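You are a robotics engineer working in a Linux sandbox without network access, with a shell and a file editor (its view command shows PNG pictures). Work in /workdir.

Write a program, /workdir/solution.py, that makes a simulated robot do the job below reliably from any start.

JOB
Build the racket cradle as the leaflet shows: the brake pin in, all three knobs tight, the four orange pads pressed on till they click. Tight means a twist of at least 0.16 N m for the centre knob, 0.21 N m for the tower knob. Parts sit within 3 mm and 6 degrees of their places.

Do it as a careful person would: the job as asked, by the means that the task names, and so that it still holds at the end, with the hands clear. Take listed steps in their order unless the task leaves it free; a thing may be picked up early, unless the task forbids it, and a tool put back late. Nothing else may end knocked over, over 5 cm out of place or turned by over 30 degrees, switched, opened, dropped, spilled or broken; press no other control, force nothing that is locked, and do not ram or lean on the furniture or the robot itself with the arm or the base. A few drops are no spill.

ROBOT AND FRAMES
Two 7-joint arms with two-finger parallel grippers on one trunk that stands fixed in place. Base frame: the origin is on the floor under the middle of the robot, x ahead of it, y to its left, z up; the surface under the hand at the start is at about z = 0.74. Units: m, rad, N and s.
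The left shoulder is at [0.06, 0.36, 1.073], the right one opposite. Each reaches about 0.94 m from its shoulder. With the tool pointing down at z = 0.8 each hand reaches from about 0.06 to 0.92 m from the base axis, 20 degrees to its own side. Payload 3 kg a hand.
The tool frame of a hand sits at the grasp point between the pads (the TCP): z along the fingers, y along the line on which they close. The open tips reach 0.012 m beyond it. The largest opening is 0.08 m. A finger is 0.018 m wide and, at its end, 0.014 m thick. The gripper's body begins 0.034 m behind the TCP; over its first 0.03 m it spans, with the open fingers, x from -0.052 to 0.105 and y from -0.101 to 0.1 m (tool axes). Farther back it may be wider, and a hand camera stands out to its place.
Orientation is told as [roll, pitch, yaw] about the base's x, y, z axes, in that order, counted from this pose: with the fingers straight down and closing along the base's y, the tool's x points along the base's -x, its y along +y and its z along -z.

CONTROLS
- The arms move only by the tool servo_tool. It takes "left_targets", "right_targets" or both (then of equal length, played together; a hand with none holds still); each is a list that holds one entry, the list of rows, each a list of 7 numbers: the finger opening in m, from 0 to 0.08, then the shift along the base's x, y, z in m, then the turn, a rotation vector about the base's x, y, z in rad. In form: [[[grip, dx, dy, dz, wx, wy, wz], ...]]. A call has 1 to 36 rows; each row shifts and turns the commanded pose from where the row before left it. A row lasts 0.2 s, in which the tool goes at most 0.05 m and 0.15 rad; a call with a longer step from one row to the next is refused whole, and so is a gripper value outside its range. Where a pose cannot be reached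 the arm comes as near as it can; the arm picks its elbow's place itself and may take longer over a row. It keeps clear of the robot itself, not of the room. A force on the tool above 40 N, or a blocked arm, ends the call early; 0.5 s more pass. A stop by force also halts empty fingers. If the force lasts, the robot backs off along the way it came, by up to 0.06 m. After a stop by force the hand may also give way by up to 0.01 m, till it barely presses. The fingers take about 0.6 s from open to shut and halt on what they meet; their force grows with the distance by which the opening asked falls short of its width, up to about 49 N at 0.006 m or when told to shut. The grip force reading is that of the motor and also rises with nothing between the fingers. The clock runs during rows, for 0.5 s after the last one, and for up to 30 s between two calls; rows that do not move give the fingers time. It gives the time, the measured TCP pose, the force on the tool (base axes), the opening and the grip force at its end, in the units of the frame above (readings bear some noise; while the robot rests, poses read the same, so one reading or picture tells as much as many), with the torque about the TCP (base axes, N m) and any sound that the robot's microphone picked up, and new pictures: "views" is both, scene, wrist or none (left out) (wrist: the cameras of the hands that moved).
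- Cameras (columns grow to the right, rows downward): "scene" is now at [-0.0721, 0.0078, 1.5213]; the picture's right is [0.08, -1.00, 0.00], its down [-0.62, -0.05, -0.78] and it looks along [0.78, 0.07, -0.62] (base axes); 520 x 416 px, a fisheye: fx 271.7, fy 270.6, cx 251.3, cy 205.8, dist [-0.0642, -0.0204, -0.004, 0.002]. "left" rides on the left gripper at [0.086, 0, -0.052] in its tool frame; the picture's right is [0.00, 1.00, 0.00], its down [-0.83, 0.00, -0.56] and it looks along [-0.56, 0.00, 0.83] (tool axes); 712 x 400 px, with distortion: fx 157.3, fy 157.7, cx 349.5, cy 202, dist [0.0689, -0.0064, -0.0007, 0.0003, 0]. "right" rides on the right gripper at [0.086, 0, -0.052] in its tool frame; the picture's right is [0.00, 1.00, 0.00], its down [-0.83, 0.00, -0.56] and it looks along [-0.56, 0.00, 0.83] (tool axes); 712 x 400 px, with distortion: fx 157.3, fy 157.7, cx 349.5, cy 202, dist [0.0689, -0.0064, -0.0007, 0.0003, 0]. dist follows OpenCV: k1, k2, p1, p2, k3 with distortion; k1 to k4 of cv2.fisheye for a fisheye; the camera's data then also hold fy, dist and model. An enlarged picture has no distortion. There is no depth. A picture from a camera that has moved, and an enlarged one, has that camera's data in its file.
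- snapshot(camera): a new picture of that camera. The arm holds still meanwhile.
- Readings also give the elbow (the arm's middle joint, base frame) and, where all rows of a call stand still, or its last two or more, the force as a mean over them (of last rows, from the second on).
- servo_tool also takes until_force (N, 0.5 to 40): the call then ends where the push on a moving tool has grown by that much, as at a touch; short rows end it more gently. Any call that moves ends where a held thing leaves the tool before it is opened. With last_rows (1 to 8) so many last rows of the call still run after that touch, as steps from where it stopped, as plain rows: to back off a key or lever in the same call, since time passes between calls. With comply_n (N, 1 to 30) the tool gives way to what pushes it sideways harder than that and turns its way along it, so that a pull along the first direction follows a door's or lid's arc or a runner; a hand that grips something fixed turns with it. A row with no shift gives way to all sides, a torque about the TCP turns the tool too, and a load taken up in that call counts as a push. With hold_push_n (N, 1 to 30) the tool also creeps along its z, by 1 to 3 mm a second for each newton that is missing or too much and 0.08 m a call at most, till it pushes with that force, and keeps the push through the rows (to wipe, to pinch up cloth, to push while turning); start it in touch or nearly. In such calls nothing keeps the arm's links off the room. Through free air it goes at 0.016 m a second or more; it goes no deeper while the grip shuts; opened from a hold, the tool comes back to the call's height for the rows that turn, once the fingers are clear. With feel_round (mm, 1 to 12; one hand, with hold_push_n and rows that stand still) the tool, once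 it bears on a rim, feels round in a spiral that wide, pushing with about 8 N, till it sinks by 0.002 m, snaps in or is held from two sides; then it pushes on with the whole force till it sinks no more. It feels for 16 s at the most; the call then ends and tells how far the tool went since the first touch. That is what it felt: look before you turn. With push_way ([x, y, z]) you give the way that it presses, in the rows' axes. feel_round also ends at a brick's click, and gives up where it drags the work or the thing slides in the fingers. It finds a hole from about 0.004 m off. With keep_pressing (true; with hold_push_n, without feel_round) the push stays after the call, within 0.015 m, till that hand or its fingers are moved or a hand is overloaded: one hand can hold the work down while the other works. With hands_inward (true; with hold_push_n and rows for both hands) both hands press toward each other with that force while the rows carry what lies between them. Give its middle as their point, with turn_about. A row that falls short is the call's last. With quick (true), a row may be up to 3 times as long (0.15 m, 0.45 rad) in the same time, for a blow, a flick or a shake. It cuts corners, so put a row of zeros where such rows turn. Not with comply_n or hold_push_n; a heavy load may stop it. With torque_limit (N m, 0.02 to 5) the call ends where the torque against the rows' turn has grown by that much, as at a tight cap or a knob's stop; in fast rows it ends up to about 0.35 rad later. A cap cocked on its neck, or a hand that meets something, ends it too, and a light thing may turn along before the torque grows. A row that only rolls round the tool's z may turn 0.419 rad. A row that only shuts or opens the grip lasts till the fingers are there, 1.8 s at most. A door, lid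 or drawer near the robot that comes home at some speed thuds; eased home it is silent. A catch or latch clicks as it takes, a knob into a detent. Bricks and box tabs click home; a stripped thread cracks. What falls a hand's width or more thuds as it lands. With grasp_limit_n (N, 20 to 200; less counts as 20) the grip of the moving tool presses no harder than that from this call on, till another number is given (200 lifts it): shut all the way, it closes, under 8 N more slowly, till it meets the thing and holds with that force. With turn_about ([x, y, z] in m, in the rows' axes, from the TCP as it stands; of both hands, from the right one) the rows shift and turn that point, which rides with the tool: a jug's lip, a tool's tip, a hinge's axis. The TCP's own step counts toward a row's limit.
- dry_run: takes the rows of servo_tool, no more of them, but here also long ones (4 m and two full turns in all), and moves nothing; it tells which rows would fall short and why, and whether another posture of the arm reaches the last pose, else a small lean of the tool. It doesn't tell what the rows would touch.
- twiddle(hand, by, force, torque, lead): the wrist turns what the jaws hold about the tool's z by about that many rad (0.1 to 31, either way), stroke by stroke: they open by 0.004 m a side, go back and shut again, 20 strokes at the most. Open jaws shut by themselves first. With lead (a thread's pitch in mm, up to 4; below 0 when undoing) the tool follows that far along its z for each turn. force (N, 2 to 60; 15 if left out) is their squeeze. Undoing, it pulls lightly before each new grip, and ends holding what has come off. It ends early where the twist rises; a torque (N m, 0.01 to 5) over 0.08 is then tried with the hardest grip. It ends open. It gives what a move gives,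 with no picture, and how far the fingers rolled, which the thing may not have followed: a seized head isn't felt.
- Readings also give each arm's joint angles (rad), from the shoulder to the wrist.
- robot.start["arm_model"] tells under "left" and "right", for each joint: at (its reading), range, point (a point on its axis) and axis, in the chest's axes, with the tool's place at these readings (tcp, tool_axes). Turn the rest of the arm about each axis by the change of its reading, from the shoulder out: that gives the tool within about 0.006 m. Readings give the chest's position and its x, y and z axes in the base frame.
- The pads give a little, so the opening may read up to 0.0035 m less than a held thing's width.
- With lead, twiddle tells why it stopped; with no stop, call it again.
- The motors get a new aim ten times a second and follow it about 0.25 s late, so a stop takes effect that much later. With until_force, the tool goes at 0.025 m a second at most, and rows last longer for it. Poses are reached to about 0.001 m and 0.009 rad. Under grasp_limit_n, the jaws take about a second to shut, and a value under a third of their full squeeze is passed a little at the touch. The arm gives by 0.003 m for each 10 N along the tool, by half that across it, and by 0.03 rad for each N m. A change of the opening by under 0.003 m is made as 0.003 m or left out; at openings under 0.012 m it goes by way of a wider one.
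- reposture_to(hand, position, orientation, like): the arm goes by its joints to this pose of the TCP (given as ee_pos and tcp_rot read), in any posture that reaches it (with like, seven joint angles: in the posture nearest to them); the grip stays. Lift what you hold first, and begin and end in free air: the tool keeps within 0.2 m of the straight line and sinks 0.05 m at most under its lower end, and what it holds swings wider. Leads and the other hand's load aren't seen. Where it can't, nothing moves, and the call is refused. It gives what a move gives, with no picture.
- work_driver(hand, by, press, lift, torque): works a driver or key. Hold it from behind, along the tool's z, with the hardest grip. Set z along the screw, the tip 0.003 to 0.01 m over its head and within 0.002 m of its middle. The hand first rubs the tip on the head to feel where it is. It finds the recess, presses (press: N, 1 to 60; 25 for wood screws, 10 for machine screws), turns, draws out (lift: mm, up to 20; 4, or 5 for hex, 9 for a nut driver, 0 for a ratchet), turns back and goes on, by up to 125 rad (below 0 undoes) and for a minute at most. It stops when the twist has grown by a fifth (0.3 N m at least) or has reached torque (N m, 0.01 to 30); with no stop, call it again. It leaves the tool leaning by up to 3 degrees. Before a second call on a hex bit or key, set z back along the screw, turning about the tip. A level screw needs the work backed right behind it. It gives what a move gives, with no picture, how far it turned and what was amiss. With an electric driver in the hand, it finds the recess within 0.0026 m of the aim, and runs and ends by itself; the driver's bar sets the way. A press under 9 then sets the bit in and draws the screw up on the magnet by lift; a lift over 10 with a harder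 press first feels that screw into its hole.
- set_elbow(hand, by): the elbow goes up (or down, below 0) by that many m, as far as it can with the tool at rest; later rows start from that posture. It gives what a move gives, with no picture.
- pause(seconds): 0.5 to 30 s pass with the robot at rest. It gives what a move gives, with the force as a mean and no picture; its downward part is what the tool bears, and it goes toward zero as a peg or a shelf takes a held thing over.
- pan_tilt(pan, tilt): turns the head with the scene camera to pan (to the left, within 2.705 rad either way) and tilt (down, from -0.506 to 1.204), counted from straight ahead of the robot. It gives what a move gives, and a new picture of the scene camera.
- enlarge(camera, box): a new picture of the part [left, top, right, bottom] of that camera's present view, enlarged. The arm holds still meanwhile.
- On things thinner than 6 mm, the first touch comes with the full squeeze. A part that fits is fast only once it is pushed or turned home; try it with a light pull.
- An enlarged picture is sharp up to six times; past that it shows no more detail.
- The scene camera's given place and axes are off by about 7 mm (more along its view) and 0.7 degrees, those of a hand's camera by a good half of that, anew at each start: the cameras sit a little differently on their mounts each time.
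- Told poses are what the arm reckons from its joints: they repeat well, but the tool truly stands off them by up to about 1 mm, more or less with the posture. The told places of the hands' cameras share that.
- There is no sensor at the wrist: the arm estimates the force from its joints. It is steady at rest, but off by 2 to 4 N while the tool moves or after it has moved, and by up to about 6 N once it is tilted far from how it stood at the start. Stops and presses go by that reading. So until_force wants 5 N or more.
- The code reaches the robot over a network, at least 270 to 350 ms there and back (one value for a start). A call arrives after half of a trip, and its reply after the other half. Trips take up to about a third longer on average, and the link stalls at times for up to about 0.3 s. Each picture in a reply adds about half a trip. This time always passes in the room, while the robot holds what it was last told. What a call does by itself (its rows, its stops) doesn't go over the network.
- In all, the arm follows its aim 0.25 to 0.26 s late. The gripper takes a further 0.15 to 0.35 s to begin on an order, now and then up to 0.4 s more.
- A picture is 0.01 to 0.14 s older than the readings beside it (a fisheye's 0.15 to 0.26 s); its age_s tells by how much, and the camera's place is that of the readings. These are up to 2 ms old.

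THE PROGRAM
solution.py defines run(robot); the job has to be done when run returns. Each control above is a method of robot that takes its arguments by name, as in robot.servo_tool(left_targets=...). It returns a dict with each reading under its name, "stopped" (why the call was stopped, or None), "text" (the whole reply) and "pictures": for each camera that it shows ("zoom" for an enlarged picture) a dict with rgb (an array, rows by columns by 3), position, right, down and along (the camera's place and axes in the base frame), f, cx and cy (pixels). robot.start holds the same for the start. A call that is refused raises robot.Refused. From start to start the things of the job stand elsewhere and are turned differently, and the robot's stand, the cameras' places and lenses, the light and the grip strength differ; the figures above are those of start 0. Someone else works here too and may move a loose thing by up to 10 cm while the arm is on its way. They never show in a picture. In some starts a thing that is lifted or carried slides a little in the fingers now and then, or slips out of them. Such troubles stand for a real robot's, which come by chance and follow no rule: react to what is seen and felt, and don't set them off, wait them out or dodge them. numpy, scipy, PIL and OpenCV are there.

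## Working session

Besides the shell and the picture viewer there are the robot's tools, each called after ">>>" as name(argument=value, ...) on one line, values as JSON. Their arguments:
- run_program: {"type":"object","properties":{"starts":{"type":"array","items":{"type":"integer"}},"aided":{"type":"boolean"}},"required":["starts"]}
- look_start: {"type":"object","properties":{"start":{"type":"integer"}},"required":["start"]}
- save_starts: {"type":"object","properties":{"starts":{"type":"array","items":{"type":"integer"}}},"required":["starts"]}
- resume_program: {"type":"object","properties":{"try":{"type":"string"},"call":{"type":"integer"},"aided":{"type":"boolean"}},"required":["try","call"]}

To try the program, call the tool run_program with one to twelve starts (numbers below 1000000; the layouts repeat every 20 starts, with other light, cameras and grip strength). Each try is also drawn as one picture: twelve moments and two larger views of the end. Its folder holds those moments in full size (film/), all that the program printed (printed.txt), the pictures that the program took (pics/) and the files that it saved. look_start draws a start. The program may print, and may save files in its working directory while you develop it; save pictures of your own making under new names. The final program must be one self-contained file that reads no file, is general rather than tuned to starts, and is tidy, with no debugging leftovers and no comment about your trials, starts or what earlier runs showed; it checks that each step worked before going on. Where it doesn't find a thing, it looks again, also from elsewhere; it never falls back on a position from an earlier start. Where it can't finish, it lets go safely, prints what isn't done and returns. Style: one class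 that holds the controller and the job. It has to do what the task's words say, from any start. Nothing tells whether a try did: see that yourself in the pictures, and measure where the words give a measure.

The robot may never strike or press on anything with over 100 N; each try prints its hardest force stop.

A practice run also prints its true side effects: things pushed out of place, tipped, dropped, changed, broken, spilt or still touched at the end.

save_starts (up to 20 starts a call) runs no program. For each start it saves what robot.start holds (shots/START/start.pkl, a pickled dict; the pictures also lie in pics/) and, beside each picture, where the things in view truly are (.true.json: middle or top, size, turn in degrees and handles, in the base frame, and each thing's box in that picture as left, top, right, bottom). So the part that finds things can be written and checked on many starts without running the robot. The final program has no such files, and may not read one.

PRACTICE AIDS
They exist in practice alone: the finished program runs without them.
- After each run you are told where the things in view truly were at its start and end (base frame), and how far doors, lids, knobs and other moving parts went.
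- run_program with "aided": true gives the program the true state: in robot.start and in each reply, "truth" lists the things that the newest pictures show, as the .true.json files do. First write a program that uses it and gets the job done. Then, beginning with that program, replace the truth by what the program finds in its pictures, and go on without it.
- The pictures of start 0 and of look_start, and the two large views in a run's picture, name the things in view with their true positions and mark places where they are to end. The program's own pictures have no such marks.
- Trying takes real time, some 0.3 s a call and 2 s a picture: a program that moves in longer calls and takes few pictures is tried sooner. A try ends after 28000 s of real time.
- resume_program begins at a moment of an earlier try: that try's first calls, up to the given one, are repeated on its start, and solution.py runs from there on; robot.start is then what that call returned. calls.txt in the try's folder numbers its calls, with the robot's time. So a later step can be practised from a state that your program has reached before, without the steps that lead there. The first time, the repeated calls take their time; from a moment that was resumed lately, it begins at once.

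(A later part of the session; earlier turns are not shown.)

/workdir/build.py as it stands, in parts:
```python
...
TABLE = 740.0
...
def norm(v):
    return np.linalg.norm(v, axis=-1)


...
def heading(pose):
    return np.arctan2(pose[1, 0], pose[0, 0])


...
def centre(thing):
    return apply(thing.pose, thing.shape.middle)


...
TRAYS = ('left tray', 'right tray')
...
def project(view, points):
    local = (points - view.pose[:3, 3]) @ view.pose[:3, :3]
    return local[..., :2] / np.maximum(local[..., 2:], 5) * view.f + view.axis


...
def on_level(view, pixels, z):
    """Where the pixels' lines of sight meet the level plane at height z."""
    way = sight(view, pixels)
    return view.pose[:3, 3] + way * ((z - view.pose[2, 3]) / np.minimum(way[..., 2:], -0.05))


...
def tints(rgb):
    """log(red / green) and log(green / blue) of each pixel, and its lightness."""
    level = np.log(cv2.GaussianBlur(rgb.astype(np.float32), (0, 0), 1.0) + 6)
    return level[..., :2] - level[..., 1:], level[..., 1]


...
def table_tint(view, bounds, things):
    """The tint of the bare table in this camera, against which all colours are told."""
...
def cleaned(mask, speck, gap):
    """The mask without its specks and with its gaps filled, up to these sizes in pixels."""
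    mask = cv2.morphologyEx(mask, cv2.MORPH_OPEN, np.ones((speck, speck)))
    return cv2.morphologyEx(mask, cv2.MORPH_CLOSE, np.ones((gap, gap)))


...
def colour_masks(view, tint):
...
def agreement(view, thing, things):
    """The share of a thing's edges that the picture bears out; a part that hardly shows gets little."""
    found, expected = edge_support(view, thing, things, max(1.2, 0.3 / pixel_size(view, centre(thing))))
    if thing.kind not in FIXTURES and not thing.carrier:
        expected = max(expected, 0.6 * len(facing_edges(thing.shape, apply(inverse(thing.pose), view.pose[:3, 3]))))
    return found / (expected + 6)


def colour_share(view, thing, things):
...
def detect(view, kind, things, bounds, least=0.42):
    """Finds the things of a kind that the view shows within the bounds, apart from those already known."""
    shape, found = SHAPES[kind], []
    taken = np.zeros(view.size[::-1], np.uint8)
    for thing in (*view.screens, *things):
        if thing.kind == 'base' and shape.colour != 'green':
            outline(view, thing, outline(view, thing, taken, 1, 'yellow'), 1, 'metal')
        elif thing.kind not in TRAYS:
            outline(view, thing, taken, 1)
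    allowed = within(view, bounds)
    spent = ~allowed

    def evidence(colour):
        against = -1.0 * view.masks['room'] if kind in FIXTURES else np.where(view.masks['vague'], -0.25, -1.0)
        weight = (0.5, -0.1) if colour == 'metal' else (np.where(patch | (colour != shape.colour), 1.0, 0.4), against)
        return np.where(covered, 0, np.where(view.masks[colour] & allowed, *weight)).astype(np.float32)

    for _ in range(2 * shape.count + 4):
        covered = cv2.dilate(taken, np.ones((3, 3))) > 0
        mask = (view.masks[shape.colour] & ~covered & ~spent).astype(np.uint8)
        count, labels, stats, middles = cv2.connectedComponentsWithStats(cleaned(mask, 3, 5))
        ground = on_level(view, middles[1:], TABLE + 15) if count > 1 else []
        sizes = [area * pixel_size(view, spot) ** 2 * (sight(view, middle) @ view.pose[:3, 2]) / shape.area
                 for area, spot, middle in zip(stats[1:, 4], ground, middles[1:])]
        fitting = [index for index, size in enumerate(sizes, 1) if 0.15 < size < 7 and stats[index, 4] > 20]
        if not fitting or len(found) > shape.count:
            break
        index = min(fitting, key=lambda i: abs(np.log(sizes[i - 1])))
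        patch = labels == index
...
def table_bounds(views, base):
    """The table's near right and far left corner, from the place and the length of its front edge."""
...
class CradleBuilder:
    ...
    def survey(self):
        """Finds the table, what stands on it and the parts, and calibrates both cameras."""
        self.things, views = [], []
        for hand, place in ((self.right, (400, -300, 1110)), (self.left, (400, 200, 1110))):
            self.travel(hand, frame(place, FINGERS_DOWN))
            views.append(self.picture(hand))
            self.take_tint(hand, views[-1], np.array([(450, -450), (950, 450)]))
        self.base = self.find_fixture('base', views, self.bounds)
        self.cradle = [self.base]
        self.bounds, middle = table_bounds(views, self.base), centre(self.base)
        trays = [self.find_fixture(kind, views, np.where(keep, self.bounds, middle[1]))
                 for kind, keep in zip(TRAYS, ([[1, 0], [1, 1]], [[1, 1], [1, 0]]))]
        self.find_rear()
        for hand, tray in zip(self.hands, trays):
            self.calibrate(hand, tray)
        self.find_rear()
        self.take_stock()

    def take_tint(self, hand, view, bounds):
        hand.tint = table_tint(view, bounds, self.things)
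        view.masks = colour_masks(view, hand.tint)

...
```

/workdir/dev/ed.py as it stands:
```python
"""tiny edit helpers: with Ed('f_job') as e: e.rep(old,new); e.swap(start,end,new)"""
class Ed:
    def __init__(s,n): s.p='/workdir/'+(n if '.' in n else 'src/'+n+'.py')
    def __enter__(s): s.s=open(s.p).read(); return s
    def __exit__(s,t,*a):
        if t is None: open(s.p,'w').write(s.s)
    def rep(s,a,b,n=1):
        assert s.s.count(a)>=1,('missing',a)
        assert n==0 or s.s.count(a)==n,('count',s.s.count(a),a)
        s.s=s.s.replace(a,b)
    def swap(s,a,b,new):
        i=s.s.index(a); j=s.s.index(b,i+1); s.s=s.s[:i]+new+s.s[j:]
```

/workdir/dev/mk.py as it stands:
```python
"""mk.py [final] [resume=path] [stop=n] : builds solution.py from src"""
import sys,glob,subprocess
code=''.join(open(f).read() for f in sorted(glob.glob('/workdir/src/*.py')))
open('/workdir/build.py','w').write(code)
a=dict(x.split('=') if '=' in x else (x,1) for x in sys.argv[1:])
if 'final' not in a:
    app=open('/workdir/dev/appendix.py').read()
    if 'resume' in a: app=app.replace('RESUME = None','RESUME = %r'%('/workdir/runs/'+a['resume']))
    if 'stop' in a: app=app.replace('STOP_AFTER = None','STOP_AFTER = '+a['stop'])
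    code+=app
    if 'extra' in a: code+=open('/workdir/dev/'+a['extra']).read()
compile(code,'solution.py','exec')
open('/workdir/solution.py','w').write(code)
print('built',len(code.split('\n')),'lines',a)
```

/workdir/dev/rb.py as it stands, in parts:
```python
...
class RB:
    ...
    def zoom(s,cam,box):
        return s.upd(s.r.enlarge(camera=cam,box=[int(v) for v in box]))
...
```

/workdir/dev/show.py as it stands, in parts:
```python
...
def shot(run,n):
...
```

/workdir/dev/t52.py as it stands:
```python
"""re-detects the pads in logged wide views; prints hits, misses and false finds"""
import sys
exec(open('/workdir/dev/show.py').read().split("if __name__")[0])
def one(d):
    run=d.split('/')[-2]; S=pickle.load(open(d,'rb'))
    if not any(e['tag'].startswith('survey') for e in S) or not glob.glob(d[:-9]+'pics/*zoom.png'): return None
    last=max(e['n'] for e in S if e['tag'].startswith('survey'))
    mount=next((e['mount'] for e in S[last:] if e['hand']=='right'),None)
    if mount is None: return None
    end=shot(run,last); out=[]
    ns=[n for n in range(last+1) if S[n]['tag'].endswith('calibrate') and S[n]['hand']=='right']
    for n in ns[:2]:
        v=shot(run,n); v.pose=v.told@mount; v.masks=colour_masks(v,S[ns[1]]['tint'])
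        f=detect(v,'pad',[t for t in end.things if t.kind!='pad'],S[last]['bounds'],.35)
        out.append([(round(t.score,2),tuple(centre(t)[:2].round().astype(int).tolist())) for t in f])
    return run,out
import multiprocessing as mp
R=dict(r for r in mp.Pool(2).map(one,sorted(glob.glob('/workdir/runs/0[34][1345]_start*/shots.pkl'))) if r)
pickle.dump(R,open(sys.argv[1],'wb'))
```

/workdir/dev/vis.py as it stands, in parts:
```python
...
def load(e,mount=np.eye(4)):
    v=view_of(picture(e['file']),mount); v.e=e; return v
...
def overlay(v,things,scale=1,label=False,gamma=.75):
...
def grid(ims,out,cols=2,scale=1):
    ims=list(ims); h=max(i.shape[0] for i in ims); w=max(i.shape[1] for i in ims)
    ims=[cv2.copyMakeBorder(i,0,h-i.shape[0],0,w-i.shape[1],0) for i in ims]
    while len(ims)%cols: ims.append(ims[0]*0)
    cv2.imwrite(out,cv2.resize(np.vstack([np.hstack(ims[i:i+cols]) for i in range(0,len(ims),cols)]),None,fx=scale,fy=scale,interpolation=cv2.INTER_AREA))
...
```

>>> run_program(starts=[129,113,67,35,13,23], aided=true)

```text
start 129: the program ran to its end; ended at 113 s after 56 calls; force stops 0; side effects: none; picture: runs/044_start129/film.png
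truly, at the start (base frame, m): cradle base middle [0.518, 0.03, 0.78], turned -90.0 degrees; thrust ring middle [0.702, -0.205, 0.752], turned 90.0 degrees; turntable bar middle [0.728, 0.119, 0.79], turned -80.0 degrees; brake pin middle [0.702, -0.27, 0.776], turned 90.0 degrees; tower block middle [0.638, -0.157, 0.773], turned 60.0 degrees; shoulder arm middle [0.711, 0.449, 0.776], turned 2.0 degrees; head support middle [0.488, 0.554, 0.775], turned -53.0 degrees; tower block middle [0.614, -0.302, 0.773], turned 106.0 degrees; shoulder arm middle [0.596, 0.445, 0.776], turned 2.0 degrees; head support middle [0.5, 0.426, 0.775], turned -48.0 degrees; centre knob middle [0.702, -0.14, 0.757], turned 90.0 degrees; tower knob middle [0.576, -0.156, 0.757], turned -35.0 degrees; shoulder pad middle [0.483, -0.127, 0.761], turned 90.0 degrees; shoulder pad middle [0.483, -0.179, 0.761], turned 90.0 degrees; tower knob middle [0.616, -0.233, 0.757], turned 102.0 degrees; shoulder pad middle [0.534, -0.215, 0.761], turned -89.0 degrees
truly, at the end (base frame, m): cradle base middle [0.518, 0.03, 0.78], turned -90.0 degrees; thrust ring middle [0.702, -0.205, 0.752], turned 90.0 degrees; turntable bar middle [0.728, 0.119, 0.79], turned -80.0 degrees; brake pin middle [0.702, -0.27, 0.776], turned 90.0 degrees; tower block middle [0.638, -0.157, 0.773], turned 60.0 degrees; shoulder arm middle [0.711, 0.449, 0.776], turned 2.0 degrees; head support middle [0.488, 0.554, 0.775], turned -53.0 degrees; tower block middle [0.614, -0.302, 0.773], turned 106.0 degrees; shoulder arm middle [0.596, 0.445, 0.776], turned 2.0 degrees; head support middle [0.5, 0.426, 0.775], turned -48.0 degrees; centre knob middle [0.702, -0.14, 0.757], turned 90.0 degrees; tower knob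 middle [0.576, -0.156, 0.757], turned -35.0 degrees; shoulder pad middle [0.483, -0.127, 0.761], turned 90.0 degrees; shoulder pad middle [0.483, -0.179, 0.761], turned 90.0 degrees; tower knob middle [0.616, -0.233, 0.757], turned 102.0 degrees; shoulder pad middle [0.534, -0.215, 0.761], turned -89.0 degrees
Broke off: dev stop.
Not done: ring, bar, pin, centre knob, block, block, arm, arm, support, support, tower knob, tower knob, pad, pad, pad, pad.
calls 56 clock 113 cpu 19 MB 191

start 113: the program ran to its end; ended at 144 s after 67 calls; force stops 0; side effects: none; picture: runs/044_start113/film.png
truly, at the start (base frame, m): cradle base middle [0.707, 0.061, 0.78], turned -108.0 degrees; thrust ring middle [0.852, -0.205, 0.752], turned 90.0 degrees; turntable bar middle [0.899, 0.112, 0.79], turned -93.0 degrees; brake pin middle [0.706, -0.202, 0.757], turned 25.0 degrees; tower block middle [0.778, -0.228, 0.773], turned -159.0 degrees; shoulder arm middle [0.873, 0.441, 0.776], turned -6.0 degrees; head support middle [0.667, 0.516, 0.775], turned -96.0 degrees; tower block middle [0.775, -0.288, 0.773], turned -168.0 degrees; shoulder arm middle [0.758, 0.453, 0.776], turned -6.0 degrees; head support middle [0.657, 0.411, 0.775], turned -96.0 degrees; centre knob middle [0.852, -0.14, 0.757], turned 90.0 degrees; tower knob middle [0.695, -0.13, 0.757], turned -137.0 degrees; shoulder pad middle [0.603, -0.191, 0.761], turned -5.0 degrees; shoulder pad middle [0.658, -0.195, 0.761], turned -121.0 degrees; tower knob middle [0.705, -0.255, 0.757], turned 90.0 degrees; shoulder pad middle [0.617, -0.257, 0.761], turned 10.0 degrees
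truly, at the end (base frame, m): cradle base middle [0.707, 0.061, 0.78], turned -108.0 degrees; thrust ring middle [0.852, -0.205, 0.752], turned 90.0 degrees; turntable bar middle [0.899, 0.112, 0.79], turned -93.0 degrees; brake pin middle [0.706, -0.202, 0.757], turned 25.0 degrees; tower block middle [0.778, -0.228, 0.773], turned -159.0 degrees; shoulder arm middle [0.873, 0.441, 0.776], turned -6.0 degrees; head support middle [0.667, 0.516, 0.775], turned -96.0 degrees; tower block middle [0.775, -0.288, 0.773], turned -168.0 degrees; shoulder arm middle [0.758, 0.453, 0.776], turned -6.0 degrees; head support middle [0.657, 0.411, 0.775], turned -96.0 degrees; centre knob middle [0.852, -0.14, 0.757], turned 90.0 degrees; tower knob middle [0.695, -0.13, 0.757], turned -137.0 degrees; shoulder pad middle [0.603, -0.191, 0.761], turned -5.0 degrees; shoulder pad middle [0.658, -0.195, 0.761], turned -121.0 degrees; tower knob middle [0.705, -0.255, 0.757], turned 90.0 degrees; shoulder pad middle [0.617, -0.257, 0.761], turned 10.0 degrees
Broke off: dev stop.
Not done: ring, bar, pin, centre knob, block, block, arm, arm, support, support, tower knob, tower knob, pad, pad, pad, pad.
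calls 67 clock 144 cpu 21 MB 190

start 67: the program ran to its end; ended at 194 s after 94 calls; force stops 0; side effects: none; picture: runs/044_start67/film.png
truly, at the start (base frame, m): cradle base middle [0.565, 0.022, 0.78], turned -68.0 degrees; thrust ring middle [0.752, -0.255, 0.752], turned 90.0 degrees; turntable bar middle [0.768, 0.094, 0.79], turned 70.0 degrees; brake pin middle [0.55, -0.198, 0.757], turned -2.0 degrees; tower block middle [0.67, -0.247, 0.773], turned 162.0 degrees; shoulder arm middle [0.721, 0.432, 0.776], turned -4.0 degrees; head support middle [0.513, 0.5, 0.775], turned -94.0 degrees; tower block middle [0.704, -0.348, 0.773], turned 174.0 degrees; shoulder arm middle [0.607, 0.44, 0.776], turned -4.0 degrees; head support middle [0.507, 0.395, 0.775], turned -94.0 degrees; centre knob middle [0.752, -0.19, 0.757], turned 90.0 degrees; tower knob middle [0.77, -0.349, 0.757], turned 99.0 degrees; shoulder pad middle [0.462, -0.12, 0.752], turned 37.0 degrees; shoulder pad middle [0.512, -0.197, 0.761], turned -9.0 degrees; tower knob middle [0.596, -0.266, 0.757], turned -17.0 degrees; shoulder pad middle [0.511, -0.307, 0.761], turned -62.0 degrees
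truly, at the end (base frame, m): cradle base middle [0.565, 0.022, 0.78], turned -68.0 degrees; thrust ring middle [0.752, -0.255, 0.752], turned 90.0 degrees; turntable bar middle [0.768, 0.094, 0.79], turned 70.0 degrees; brake pin middle [0.55, -0.198, 0.757], turned -2.0 degrees; tower block middle [0.67, -0.247, 0.773], turned 162.0 degrees; shoulder arm middle [0.721, 0.432, 0.776], turned -4.0 degrees; head support middle [0.513, 0.5, 0.775], turned -94.0 degrees; tower block middle [0.704, -0.348, 0.773], turned 174.0 degrees; shoulder arm middle [0.607, 0.44, 0.776], turned -4.0 degrees; head support middle [0.507, 0.395, 0.775], turned -94.0 degrees; centre knob middle [0.752, -0.19, 0.757], turned 90.0 degrees; tower knob middle [0.77, -0.349, 0.757], turned 99.0 degrees; shoulder pad middle [0.462, -0.12, 0.752], turned 37.0 degrees; shoulder pad middle [0.512, -0.197, 0.761], turned -9.0 degrees; tower knob middle [0.596, -0.266, 0.757], turned -17.0 degrees; shoulder pad middle [0.511, -0.307, 0.761], turned -62.0 degrees
Broke off: dev stop.
Not done: ring, bar, pin, centre knob, block, block, arm, arm, support, support, tower knob, tower knob, pad, pad, pad, pad.
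calls 94 clock 194 cpu 24 MB 191

start 35: the program ran to its end; ended at 110 s after 56 calls; force stops 0; side effects: none; picture: runs/044_start35/film.png
truly, at the start (base frame, m): cradle base middle [0.525, 0.22, 0.78], turned -98.0 degrees; thrust ring middle [0.702, -0.155, 0.752], turned 90.0 degrees; turntable bar middle [0.722, 0.175, 0.79], turned -108.0 degrees; brake pin middle [0.498, -0.189, 0.757], turned -50.0 degrees; tower block middle [0.63, -0.099, 0.773], turned -90.0 degrees; shoulder arm middle [0.686, 0.545, 0.776], turned 0.0 degrees; head support middle [0.457, 0.573, 0.775], turned 98.0 degrees; tower block middle [0.613, -0.166, 0.773], turned -77.0 degrees; shoulder arm middle [0.571, 0.545, 0.776], turned 0.0 degrees; head support middle [0.462, 0.485, 0.775], turned -87.0 degrees; centre knob middle [0.702, -0.09, 0.757], turned 90.0 degrees; tower knob middle [0.464, -0.136, 0.757], turned -59.0 degrees; shoulder pad middle [0.555, -0.051, 0.761], turned 143.0 degrees; shoulder pad middle [0.643, -0.258, 0.761], turned 37.0 degrees; tower knob middle [0.543, -0.194, 0.757], turned -95.0 degrees; shoulder pad middle [0.594, -0.282, 0.752], turned 177.0 degrees
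truly, at the end (base frame, m): cradle base middle [0.525, 0.22, 0.78], turned -98.0 degrees; thrust ring middle [0.702, -0.155, 0.752], turned 90.0 degrees; turntable bar middle [0.722, 0.175, 0.79], turned -108.0 degrees; brake pin middle [0.498, -0.189, 0.757], turned -50.0 degrees; tower block middle [0.63, -0.099, 0.773], turned -90.0 degrees; shoulder arm middle [0.686, 0.545, 0.776], turned 0.0 degrees; head support middle [0.457, 0.573, 0.775], turned 98.0 degrees; tower block middle [0.613, -0.166, 0.773], turned -77.0 degrees; shoulder arm middle [0.571, 0.545, 0.776], turned 0.0 degrees; head support middle [0.462, 0.485, 0.775], turned -87.0 degrees; centre knob middle [0.702, -0.09, 0.757], turned 90.0 degrees; tower knob middle [0.464, -0.136, 0.757], turned -59.0 degrees; shoulder pad middle [0.555, -0.051, 0.761], turned 143.0 degrees; shoulder pad middle [0.643, -0.258, 0.761], turned 37.0 degrees; tower knob middle [0.543, -0.194, 0.757], turned -95.0 degrees; shoulder pad middle [0.594, -0.282, 0.752], turned 177.0 degrees
Broke off: dev stop.
Not done: ring, bar, pin, centre knob, block, block, arm, arm, support, support, tower knob, tower knob, pad, pad, pad, pad.
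calls 56 clock 110 cpu 18 MB 191

start 13: the program ran to its end; ended at 38 s after 19 calls; force stops 0; side effects: none; picture: runs/044_start13/film.png
truly, at the start (base frame, m): cradle base middle [0.707, 0.061, 0.78], turned -108.0 degrees; thrust ring middle [0.852, -0.205, 0.752], turned 90.0 degrees; turntable bar middle [0.899, 0.112, 0.79], turned -93.0 degrees; brake pin middle [0.706, -0.202, 0.757], turned 25.0 degrees; tower block middle [0.778, -0.228, 0.773], turned -159.0 degrees; shoulder arm middle [0.873, 0.441, 0.776], turned -6.0 degrees; head support middle [0.667, 0.515, 0.775], turned -96.0 degrees; tower block middle [0.775, -0.289, 0.773], turned -168.0 degrees; shoulder arm middle [0.759, 0.452, 0.776], turned -6.0 degrees; head support middle [0.657, 0.411, 0.775], turned -96.0 degrees; centre knob middle [0.852, -0.14, 0.757], turned 90.0 degrees; tower knob middle [0.695, -0.13, 0.757], turned -137.0 degrees; shoulder pad middle [0.603, -0.191, 0.761], turned -6.0 degrees; shoulder pad middle [0.658, -0.195, 0.761], turned -121.0 degrees; tower knob middle [0.705, -0.255, 0.757], turned 90.0 degrees; shoulder pad middle [0.617, -0.257, 0.761], turned 10.0 degrees
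truly, at the end (base frame, m): cradle base middle [0.707, 0.061, 0.78], turned -108.0 degrees; thrust ring middle [0.852, -0.205, 0.752], turned 90.0 degrees; turntable bar middle [0.899, 0.112, 0.79], turned -93.0 degrees; brake pin middle [0.706, -0.202, 0.757], turned 25.0 degrees; tower block middle [0.778, -0.228, 0.773], turned -159.0 degrees; shoulder arm middle [0.873, 0.441, 0.776], turned -6.0 degrees; head support middle [0.667, 0.515, 0.775], turned -96.0 degrees; tower block middle [0.775, -0.289, 0.773], turned -168.0 degrees; shoulder arm middle [0.759, 0.452, 0.776], turned -6.0 degrees; head support middle [0.657, 0.411, 0.775], turned -96.0 degrees; centre knob middle [0.852, -0.14, 0.757], turned 90.0 degrees; tower knob middle [0.695, -0.13, 0.757], turned -137.0 degrees; shoulder pad middle [0.603, -0.191, 0.761], turned -6.0 degrees; shoulder pad middle [0.658, -0.195, 0.761], turned -121.0 degrees; tower knob middle [0.705, -0.255, 0.757], turned 90.0 degrees; shoulder pad middle [0.617, -0.257, 0.761], turned 10.0 degrees
Broke off: the left tray is not to be seen.
Not done: ring, bar, pin, centre knob, block, block, arm, arm, support, support, tower knob, tower knob, pad, pad, pad, pad.
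calls 19 clock 38 cpu 4 MB 144

start 23: the program ran to its end; ended at 99 s after 52 calls; force stops 0; side effects: none; picture: runs/044_start23/film.png
truly, at the start (base frame, m): cradle base middle [0.668, 0.174, 0.78], turned -93.0 degrees; thrust ring middle [0.752, -0.205, 0.752], turned 90.0 degrees; turntable bar middle [0.808, 0.13, 0.79], turned -92.0 degrees; brake pin middle [0.517, -0.222, 0.757], turned 58.0 degrees; tower block middle [0.682, -0.14, 0.773], turned 105.0 degrees; shoulder arm middle [0.738, 0.464, 0.776], turned 6.0 degrees; head support middle [0.487, 0.569, 0.772], turned 115.0 degrees; tower block middle [0.67, -0.305, 0.773], turned 99.0 degrees; shoulder arm middle [0.624, 0.452, 0.776], turned 6.0 degrees; head support middle [0.536, 0.4, 0.775], turned 113.0 degrees; centre knob middle [0.761, -0.136, 0.757], turned -65.0 degrees; tower knob middle [0.605, -0.155, 0.757], turned 90.0 degrees; shoulder pad middle [0.548, -0.118, 0.761], turned -175.0 degrees; shoulder pad middle [0.6, -0.292, 0.761], turned -58.0 degrees; tower knob middle [0.534, -0.282, 0.757], turned -48.0 degrees; shoulder pad middle [0.637, -0.205, 0.761], turned 137.0 degrees
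truly, at the end (base frame, m): cradle base middle [0.668, 0.174, 0.78], turned -93.0 degrees; thrust ring middle [0.752, -0.205, 0.752], turned 90.0 degrees; turntable bar middle [0.808, 0.13, 0.79], turned -92.0 degrees; brake pin middle [0.517, -0.222, 0.757], turned 58.0 degrees; tower block middle [0.682, -0.14, 0.773], turned 105.0 degrees; shoulder arm middle [0.738, 0.464, 0.776], turned 6.0 degrees; head support middle [0.487, 0.569, 0.772], turned 115.0 degrees; tower block middle [0.67, -0.305, 0.773], turned 99.0 degrees; shoulder arm middle [0.624, 0.452, 0.776], turned 6.0 degrees; head support middle [0.536, 0.4, 0.775], turned 113.0 degrees; centre knob middle [0.761, -0.136, 0.757], turned -65.0 degrees; tower knob middle [0.605, -0.155, 0.757], turned 90.0 degrees; shoulder pad middle [0.548, -0.118, 0.761], turned -175.0 degrees; shoulder pad middle [0.6, -0.292, 0.761], turned -58.0 degrees; tower knob middle [0.534, -0.282, 0.757], turned -48.0 degrees; shoulder pad middle [0.637, -0.205, 0.761], turned 137.0 degrees
Broke off: dev stop.
Not done: ring, bar, pin, centre knob, block, block, arm, arm, support, support, tower knob, tower knob, pad, pad, pad, pad.
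calls 52 clock 99 cpu 15 MB 190
```

```bash
cd /workdir && export OMP_NUM_THREADS=1 OPENBLAS_NUM_THREADS=1 && cp dev/final_v042.py solution.py; for s in 129 113 67 35 23; do echo $s $(grep -c "^ *found" runs/044_start$s/log.txt) $(grep -c "take_stock/" runs/044_start$s/log.txt); done; cut -c1-170 runs/044_start13/log.txt | grep -v "servo_t\|repostu\|TRUE" | head -40; python - <<'E'
exec(open('/workdir/dev/show.py').read().split("if __name__")[0])
ims=[]
for n in range(4):
    v=shot('044_start13',n); im=np.ascontiguousarray(v.rgb[:,:,::-1]); m=im.copy(); m[v.masks['wood']]=(255,255,0); m[v.masks['room']]=(255,0,255); ims+=[im,m]; print(v.e['bounds'].round().tolist(),v.e['tint'])
grid(ims,'/tmp/a.png',4,.56)
E
```

```text
129 20 0
113 20 1
67 20 7
35 20 0
23 20 0
> recover
#3 picture 0 survey/survey
> park right
#7 picture 1 survey/survey
> find_fixture base [rec, rec] [[150.0, -900.0], [1100.0, 900.0]]
< find_fixture base(704.0 61.6 740.0 | yaw -107.5 lean 0.0) s0.68 cpu 2.5
> find_fixture left tray [rec, rec] [[537.0, 61.6], [1100.0, 766.6]]
  #10 picture 2 survey/survey/find_fixture
  > park left
  #14 picture 3 survey/survey/find_fixture
  > park right
  #18 picture 4 survey/survey/find_fixture
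  ! LookupError the left tray is not to be seen
> recover
> park left
  end base(704.0 61.6 740.0 | yaw -107.5 lean 0.0) s0.68
[[150.0, -900.0], [1100.0, 900.0]] [0.13 0.27]
[[537.0, -563.0], [1100.0, 767.0]] [0.13 0.27]
[[537.0, -563.0], [1100.0, 767.0]] [0.13899851 0.28699398]
[[537.0, -563.0], [1100.0, 767.0]] [0.09783783 0.4227357 ]
```

View /tmp/a.png

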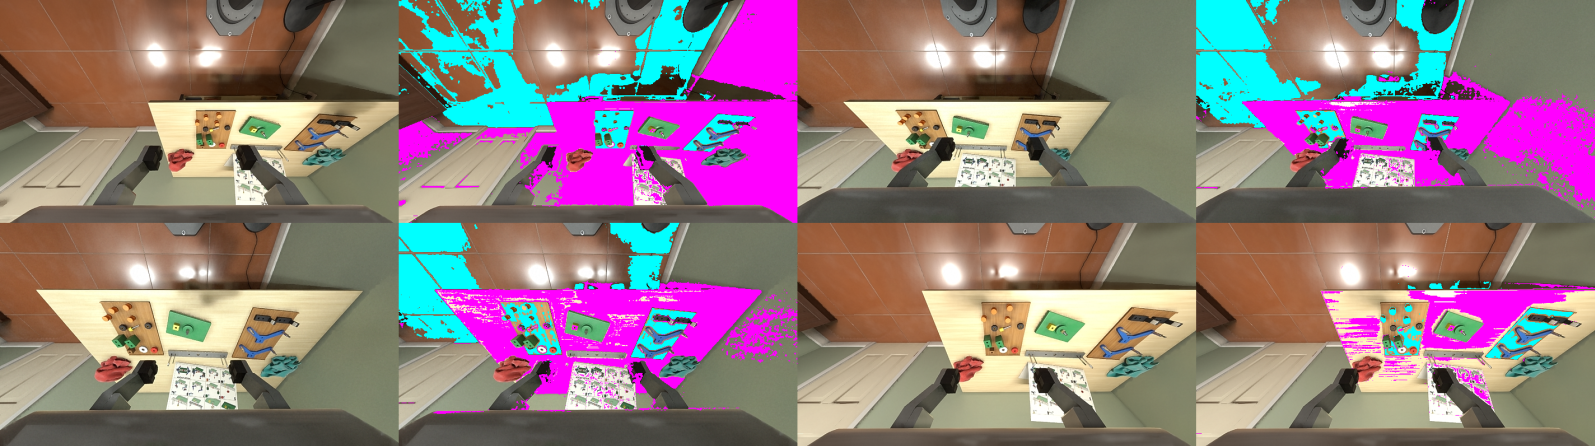

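```bash
cd /workdir && export OMP_NUM_THREADS=1 OPENBLAS_NUM_THREADS=1 && grep -n "tray" src/b_models.py; python - <<'E'
exec(open('/workdir/dev/show.py').read().split("if __name__")[0])
ims=[]
S=pickle.load(open('/workdir/runs/044_start13/shots.pkl','rb')); tint={e['hand']:e['tint'] for e in S}
base=[t for t in shot('044_start13',3).things if t.kind=='base']
_bf=best_fit
def best_fit(view,g,th):
    b=_bf(view,g,th); print('   guesses',len(g),'best',centre(b).round(),np.degrees(heading(b.pose)).round(),round(b.score,2),'agree',round(agreement(view,b,th),2),'colour',round(colour_share(view,b,th),2)); global last; last=b; return b
_og=outline_guesses
def outline_guesses(view,k,patch,*a):
    g=_og(view,k,patch,*a); print('   patch',len(patch)*3,np.median(on_level(view,patch,TABLE),0).round(),len(g)); return g
for n in range(5):
    v=shot('044_start13',n); v.masks=colour_masks(v,tint[v.e['hand']]); print(n,v.e['hand']); last=None
    f=detect(v,'left tray',base,np.array([[537,61.6],[1100,766.6]]),.35)
    if n in(1,2,4): ims.append(cv2.resize(overlay(v,[last] if last else [],2)[150:650,700:1300] if n<4 else overlay(v,[last] if last else [],2)[150:650,400:1000],None,fx=.9,fy=.9))
grid(ims,'/tmp/a.png',3,1)
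E
grep -h "< find_fixture left tray\|< find_fixture right tray" runs/0[2-4]*/log.txt | sed 's/.*find_fixture \(left\|right\).* s\(0\.[0-9]*\).*/\1 \2/' | sort | awk '{a[$1]=a[$1]" "$2} END{for(k in a) print k,substr(a[k],1,120)}'
```

```text
84:def tray_shape(half, *extras):
111:SHAPES = {'base': base_shape(), 'left tray': tray_shape(110), 'leaflet': leaflet_shape(), 'bar': bar_shape(),
112:          'right tray': tray_shape(105, box('wood', (99, 125), (-78, -52), (8, 38))),
116:TRAYS = ('left tray', 'right tray')
0 right
1 left
2 left
3 right
4 left
   patch 1503 [690. 463. 740.] 0
left  0.47 0.48 0.50 0.52 0.53 0.53 0.54 0.54 0.54 0.55 0.55 0.55 0.56 0.56 0.57 0.57 0.57 0.57 0.57 0.57 0.58 0.58 0.58 0.58
right  0.54 0.57 0.58 0.58 0.58 0.59 0.59 0.59 0.59 0.60 0.60 0.60 0.60 0.60 0.60 0.61 0.61 0.61 0.61 0.61 0.61 0.61 0.62 0.62
```

```bash
cd /workdir && export OMP_NUM_THREADS=1 OPENBLAS_NUM_THREADS=1 && sed -n 80,128p src/b_models.py; python - <<'E'
exec(open('/workdir/dev/show.py').read().split("if __name__")[0])
ims=[]
S=pickle.load(open('/workdir/runs/044_start13/shots.pkl','rb')); tint={e['hand']:e['tint'] for e in S}; print(tint)
for n,x in ((2,380),(4,270)):
    v=shot('044_start13',n); v.masks=colour_masks(v,tint[v.e['hand']])
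    im=np.ascontiguousarray(v.rgb[:,:,::-1]); m=im.copy(); m[v.masks['wood']]=(255,255,0); m[v.masks['room']]=(255,0,255)
    ims+=[i[110:290,x:x+180] for i in(im,m)]
    val=tints(v.rgb)[0]; 
    for p in((700,380,748),(660,470,748),(800,400,748),(620,250,740),(700,620,740)):
        u=project(v,np.array(p,float)).astype(int); print(n,p,v.rgb[u[1],u[0]],val[u[1],u[0]].round(2))
grid(ims,'/tmp/a.png',4,2.2)
E
for r in runs/0[34]*_start*/log.txt; do grep -H "^ *mount [lr]" $r | sed 's/.*runs.\([0-9a-z_]*\).log.txt: *mount \([lr]\).*\] \[\([^]]*\)\]$/\1 \2 \3/' ; done | awk '{printf "%s %s %.2f %.2f\n",$1,$2,$3,$4}' | sort -k4 -n | awk '{a[NR]=$0} END{for(i=1;i<=NR;i+=int(NR/10)) print a[i]; print a[NR]}'
```

```text
    return body(solids, [rim(3.9, 0, facing=-1, count=32)], colour='orange', count=4,
                rests=[(UPRIGHT, 0), (UPSIDE_DOWN, 0), (ON_SIDE, 2 * np.pi)])


def tray_shape(half, *extras):
    solids = [box('wood', (-154, 154), (-half, half), (0, 8), edges='h', pitch=10), *extras]
    solids += [box('wood', x, (-half, half), (0, 12), edges='h', pitch=10) for x in ((-160, -154), (154, 160))]
    return body(solids, colour='wood', count=1, rests=[(UPRIGHT, 0)])


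def leaflet_shape():
    """The leaflet stands like a tent; its ridge runs along y."""
    foot = np.array([(0, -210), (200, -210), (200, 210), (0, 210)], float)
    tent = prism('paper', foot, 0, 280, foot * (0.01, 1) + (99, 0), edges='fs', pitch=12)
    return body([tent], colour='paper', count=1, rests=[])


def hand_shape(opening):
    """The fingers and the lower end of the palm, in the tool frame."""
    def patch(x, y0, y1, side=1, out=0):
        return (np.array([(-x, y0), (x, y0), (x, y1), (-x, y1)]) + (0, out))[::side] * (1, side)

    solids = [prism('hand', patch(31, -102, 102), -60, -36, patch(21, -101, 101), edges='')]
    for side in (-1, 1):
        finger = side, opening / 2
        solids += [prism('hand', patch(9, 0, 14.2, *finger), -7, 10, edges=''),
                   prism('hand', patch(10.5, 9, 26.5, *finger), -25, -7, patch(9, 6, 14.2, *finger), edges=''),
                   prism('hand', patch(10.5, 9, 26.5, *finger), -37, -25, edges='')]
    return Record(solids=solids, middle=np.zeros(3), radius=1000.0)


SHAPES = {'base': base_shape(), 'left tray': tray_shape(110), 'leaflet': leaflet_shape(), 'bar': bar_shape(),
          'right tray': tray_shape(105, box('wood', (99, 125), (-78, -52), (8, 38))),
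          'arm': arm_shape(), 'block': block_shape(), 'support': support_shape(), 'ring': ring_shape(),
          'centre knob': knob_shape('red', 19, 1), 'tower knob': knob_shape('black', 16, 2),
          'pad': pad_shape(), 'pin': pin_shape()}
TRAYS = ('left tray', 'right tray')
FIXTURES = ('base', 'leaflet', *TRAYS)
PARTS = ('bar', 'arm', 'block', 'centre knob', 'pad', 'tower knob', 'support', 'ring', 'pin')


def thing_of(kind, pose):
    return Record(kind=kind, shape=SHAPES[kind], pose=pose, carrier=None, seat=None, score=0.0)


def copied(thing, **changes):
    return Record(**{**vars(thing), **changes})


{'right': array([0.09783783, 0.4227357 ], dtype=float32), 'left': array([0.13899851, 0.28699398], dtype=float32)}
2 (700, 380, 748) [186 144  89] [0.26 0.46]
2 (660, 470, 748) [32 15  0] [0.31 0.42]
2 (800, 400, 748) [177 135  81] [0.26 0.48]
2 (620, 250, 740) [247 236 189] [0.04 0.22]
2 (700, 620, 740) [224 209 165] [0.07 0.23]
4 (700, 380, 748) [178 137  88] [0.25 0.43]
4 (660, 470, 748) [144 113  79] [0.24 0.35]
4 (800, 400, 748) [173 131  79] [0.27 0.47]
4 (620, 250, 740) [255 254 217] [0.   0.16]
4 (700, 620, 740) [221 205 161] [0.08 0.23]
035_start96 r 0.03 0.18
033_start56 l 0.11 0.22
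041_start94 r 0.10 0.24
035_start78 l 0.15 0.25
035_start73 r 0.07 0.26
033_start54 l 0.14 0.27
041_start116 r 0.12 0.27
034_start64 l 0.13 0.29
034_start77 r 0.13 0.30
034_start79 l 0.10 0.31
041_start84 r 0.15 0.33
044_start67 l 0.14 0.35
```

View /tmp/a.png

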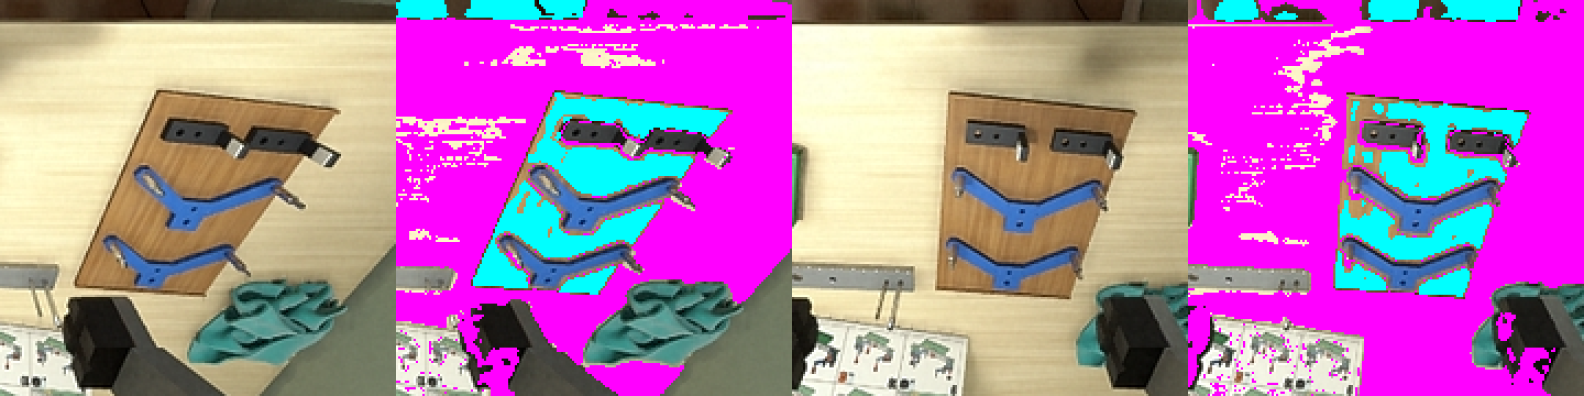

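```bash
cd /workdir && export OMP_NUM_THREADS=1 OPENBLAS_NUM_THREADS=1 && cat > dev/t53.py <<'E'
"""re-detects the trays in every logged survey view"""
import sys
exec(open('/workdir/dev/show.py').read().split("if __name__")[0])
def one(d):
    run=d.split('/')[-2]; S=pickle.load(open(d,'rb'))
    if len(S)<3 or S[0]['tag']!='survey/survey' or not glob.glob(d[:-9]+'pics/*zoom.png'): return None
    last=max(e['n'] for e in S if e['tag'].startswith('survey')); end=shot(run,last)
    base=[t for t in shot(run,2).things if t.kind=='base']; B=S[2]['bounds']; out={}
    ns=[n for n in range(last+1) if S[n]['tag'] in('survey/survey','survey/survey/find_fixture')][:5]
    for n in ns:
        v=shot(run,n); v.masks=colour_masks(v,table_tint(v,np.array([(450,-450),(950,450)]),[]) if n<2 else S[n]['tint'])
        for kind,keep in zip(TRAYS,([[1,0],[1,1]],[[1,1],[1,0]])):
            f=detect(v,kind,base,np.where(keep,B,centre(base[0])[1]),.35); true=[t for t in end.things if t.kind==kind]
            out[kind,n]=(float(f[0].score),float(norm(centre(f[0])-centre(true[0]))) if true else -1) if f else None
    return run,out
import multiprocessing as mp
R=dict(r for r in mp.Pool(2).map(one,sorted(glob.glob('/workdir/runs/0[234]*_start*/shots.pkl'))) if r)
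pickle.dump(R,open(sys.argv[1],'wb'))
for k in TRAYS:
    print(k,len(R),'views found',[sum(bool(o[k,n]) for o in R.values()) for n in(0,1)],'either',sum(bool(o[k,0] or o[k,1]) for o in R.values()),
      'bad',[(r,n,np.round(o[k,n],2).tolist()) for r,o in R.items() for n in(0,1) if o[k,n] and o[k,n][1]>22],
      'none',[r for r,o in R.items() if not(o[k,0] or o[k,1])])
print(R['044_start13'])
E
time python dev/t53.py /tmp/old.pkl
python - <<'E'
exec(open('/workdir/dev/ed.py').read())
with Ed('d_finding') as e:
    e.rep("cleaned(mask, 3, 5))","cleaned(mask, 3, gap))")
    e.rep("""    spent = ~allowed

""","""    spent, gap = ~allowed, 17 if kind in TRAYS else 5  # What lies on a tray cuts its colour into pieces.

""")
E
python dev/t53.py /tmp/new.pkl
```

```text
left tray 40 views found [38, 36] either 39 bad [('027_start19', 0, [0.51, 29.41]), ('035_start73', 1, [0.6, 24.46]), ('041_start113', 0, [0.62, 26.24]), ('041_start73', 1, [0.61, 23.16]), ('044_start113', 0, [0.63, 26.11])] none ['044_start13']
right tray 40 views found [40, 39] either 40 bad [] none []
{('left tray', 0): None, ('right tray', 0): (0.44373760220959535, -1), ('left tray', 1): None, ('right tray', 1): None, ('left tray', 2): None, ('right tray', 2): (0.4562092389103148, -1), ('left tray', 3): None, ('right tray', 3): None, ('left tray', 4): None, ('right tray', 4): None}
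left tray 40 views found [39, 40] either 40 bad [('027_start19', 0, [0.51, 29.45]), ('035_start73', 1, [0.61, 24.56]), ('041_start113', 0, [0.62, 26.28]), ('041_start73', 1, [0.61, 23.36]), ('044_start113', 0, [0.62, 25.79])] none []
right tray 40 views found [40, 39] either 40 bad [] none []
{('left tray', 0): (0.4318375833132176, -1), ('right tray', 0): (0.44527930332655175, -1), ('left tray', 1): (0.4230663917565854, -1), ('right tray', 1): None, ('left tray', 2): (0.5751704356361622, -1), ('right tray', 2): (0.44952416153793145, -1), ('left tray', 3): (0.5221543525041403, -1), ('right tray', 3): (0.3683785802834153, -1), ('left tray', 4): (0.45558161060947594, -1), ('right tray', 4): (0.5018397540732195, -1)}
real	0m9.322s
user	0m16.470s
sys	0m0.848s
```

```bash
cd /workdir && export OMP_NUM_THREADS=1 OPENBLAS_NUM_THREADS=1; python - <<'E'
exec(open('/workdir/dev/show.py').read().split("if __name__")[0])
ims=[]
S=pickle.load(open('/workdir/runs/044_start13/shots.pkl','rb')); base=[t for t in shot('044_start13',3).things if t.kind=='base']; B=S[2]['bounds']
for n in (0,1):
    v=shot('044_start13',n); t0=table_tint(v,np.array([(450,-450),(950,450)]),[]); t1=table_tint(v,B,base); val=tints(v.rgb)[0]
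    print(n,t0.round(2),t1.round(2),[(v.rgb[tuple(u[::-1])].tolist(),val[tuple(u[::-1])].round(2).tolist()) for u in project(v,np.array([(580,-450,740.),(580,-100,740),(600,250,740),(700,-250,748)])).astype(int)])
    for t in (t0,t1):
        v.masks=colour_masks(v,t)
        for kind,keep in zip(TRAYS,([[1,0],[1,1]],[[1,1],[1,0]])):
            f=detect(v,kind,base,np.where(keep,B,centre(base[0])[1]),.35); print('  ',kind,[(centre(x).round().tolist(),round(np.degrees(heading(x.pose))),round(x.score,2)) for x in f])
E
grep "found .* tray" runs/044_start113/log.txt
```

```text
0 [0.1  0.42] [0.11 0.26] [([255, 241, 189], [0.05000000074505806, 0.23000000417232513]), ([251, 249, 206], [0.009999999776482582, 0.17000000178813934]), ([255, 254, 205], [0.009999999776482582, 0.20999999344348907]), ([57, 33, 11], [0.3400000035762787, 0.49000000953674316])]
   left tray [([771.0, 444.0, 746.0], -4, np.float64(0.43))]
   right tray [([741.0, -205.0, 759.0], 0, np.float64(0.45))]
   left tray [([771.0, 445.0, 746.0], -4, np.float64(0.6))]
   right tray [([738.0, -205.0, 759.0], 0, np.float64(0.68))]
1 [0.14 0.29] [0.07 0.24] [([255, 251, 201], [0.019999999552965164, 0.20999999344348907]), ([255, 255, 222], [-0.0, 0.12999999523162842]), ([254, 254, 222], [-0.0, 0.12999999523162842]), ([112, 81, 46], [0.2800000011920929, 0.44999998807907104])]
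   left tray [([776.0, 435.0, 746.0], -6, np.float64(0.42))]
   right tray []
   left tray [([774.0, 435.0, 746.0], -6, np.float64(0.55))]
   right tray [([740.0, -215.0, 759.0], 0, np.float64(0.47))]
  found left tray(779.1 450.4 740.0 | yaw -5.6 lean 0.0) s0.87
  found right tray(739.1 -205.3 740.0 | yaw 0.0 lean 0.0) s0.55
```

```bash
cd /workdir && export OMP_NUM_THREADS=1 OPENBLAS_NUM_THREADS=1 && sed -i 's/table_tint(v,np.array(\[(450,-450),(950,450)\]),\[\])/table_tint(v,B,base)/' dev/t53.py && python dev/t53.py /tmp/new2.pkl | cut -c1-330 | head -2; python - <<'E'
import pickle,numpy as np
for n in('old','new','new2'):
    R=pickle.load(open('/tmp/%s.pkl'%n,'rb'))
    for k in('left tray','right tray'): print(n,k,np.sort([max((o[k,i] or(0,))[0] for i in(0,1)) for o in R.values()])[[0,1,2,3,10,20]].round(2))
exec(open('/workdir/dev/ed.py').read())
with Ed('f_job') as e:
    e.rep("""        self.bounds, middle = table_bounds(views, self.base), centre(self.base)
""","""        self.bounds, middle = table_bounds(views, self.base), centre(self.base)
        for hand, view in zip((self.right, self.left), views):
            self.take_tint(hand, view, self.bounds)
""")
E
grep -h "< find_fixture base" runs/0[2-4]*/log.txt | sed 's/.* s\(0\.[0-9]*\).*/\1/' | sort | head -12 | tr '\n' ' '; grep -c "survey/find_fixture" runs/0[2-4]*/log.txt | grep -v ":0"; python dev/mk.py stop=0
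```

```text
left tray 40 views found [40, 40] either 40 bad [('027_start19', 0, [0.5, 29.55]), ('035_start73', 1, [0.59, 24.52]), ('041_start113', 0, [0.6, 26.27]), ('041_start73', 1, [0.6, 23.37]), ('044_start113', 0, [0.61, 26.1])] none []
right tray 40 views found [40, 40] either 40 bad [] none []
old left tray [0.   0.47 0.54 0.54 0.58 0.64]
old right tray [0.44 0.48 0.58 0.58 0.62 0.66]
new left tray [0.43 0.47 0.53 0.54 0.57 0.64]
new right tray [0.45 0.48 0.58 0.58 0.62 0.66]
new2 left tray [0.47 0.52 0.54 0.54 0.59 0.64]
new2 right tray [0.54 0.56 0.57 0.58 0.62 0.67]
0.58 0.59 0.59 0.61 0.61 0.62 0.62 0.62 0.63 0.63 0.63 0.63 runs/044_start13/log.txt:3
built 2558 lines {'stop': '0'}
```

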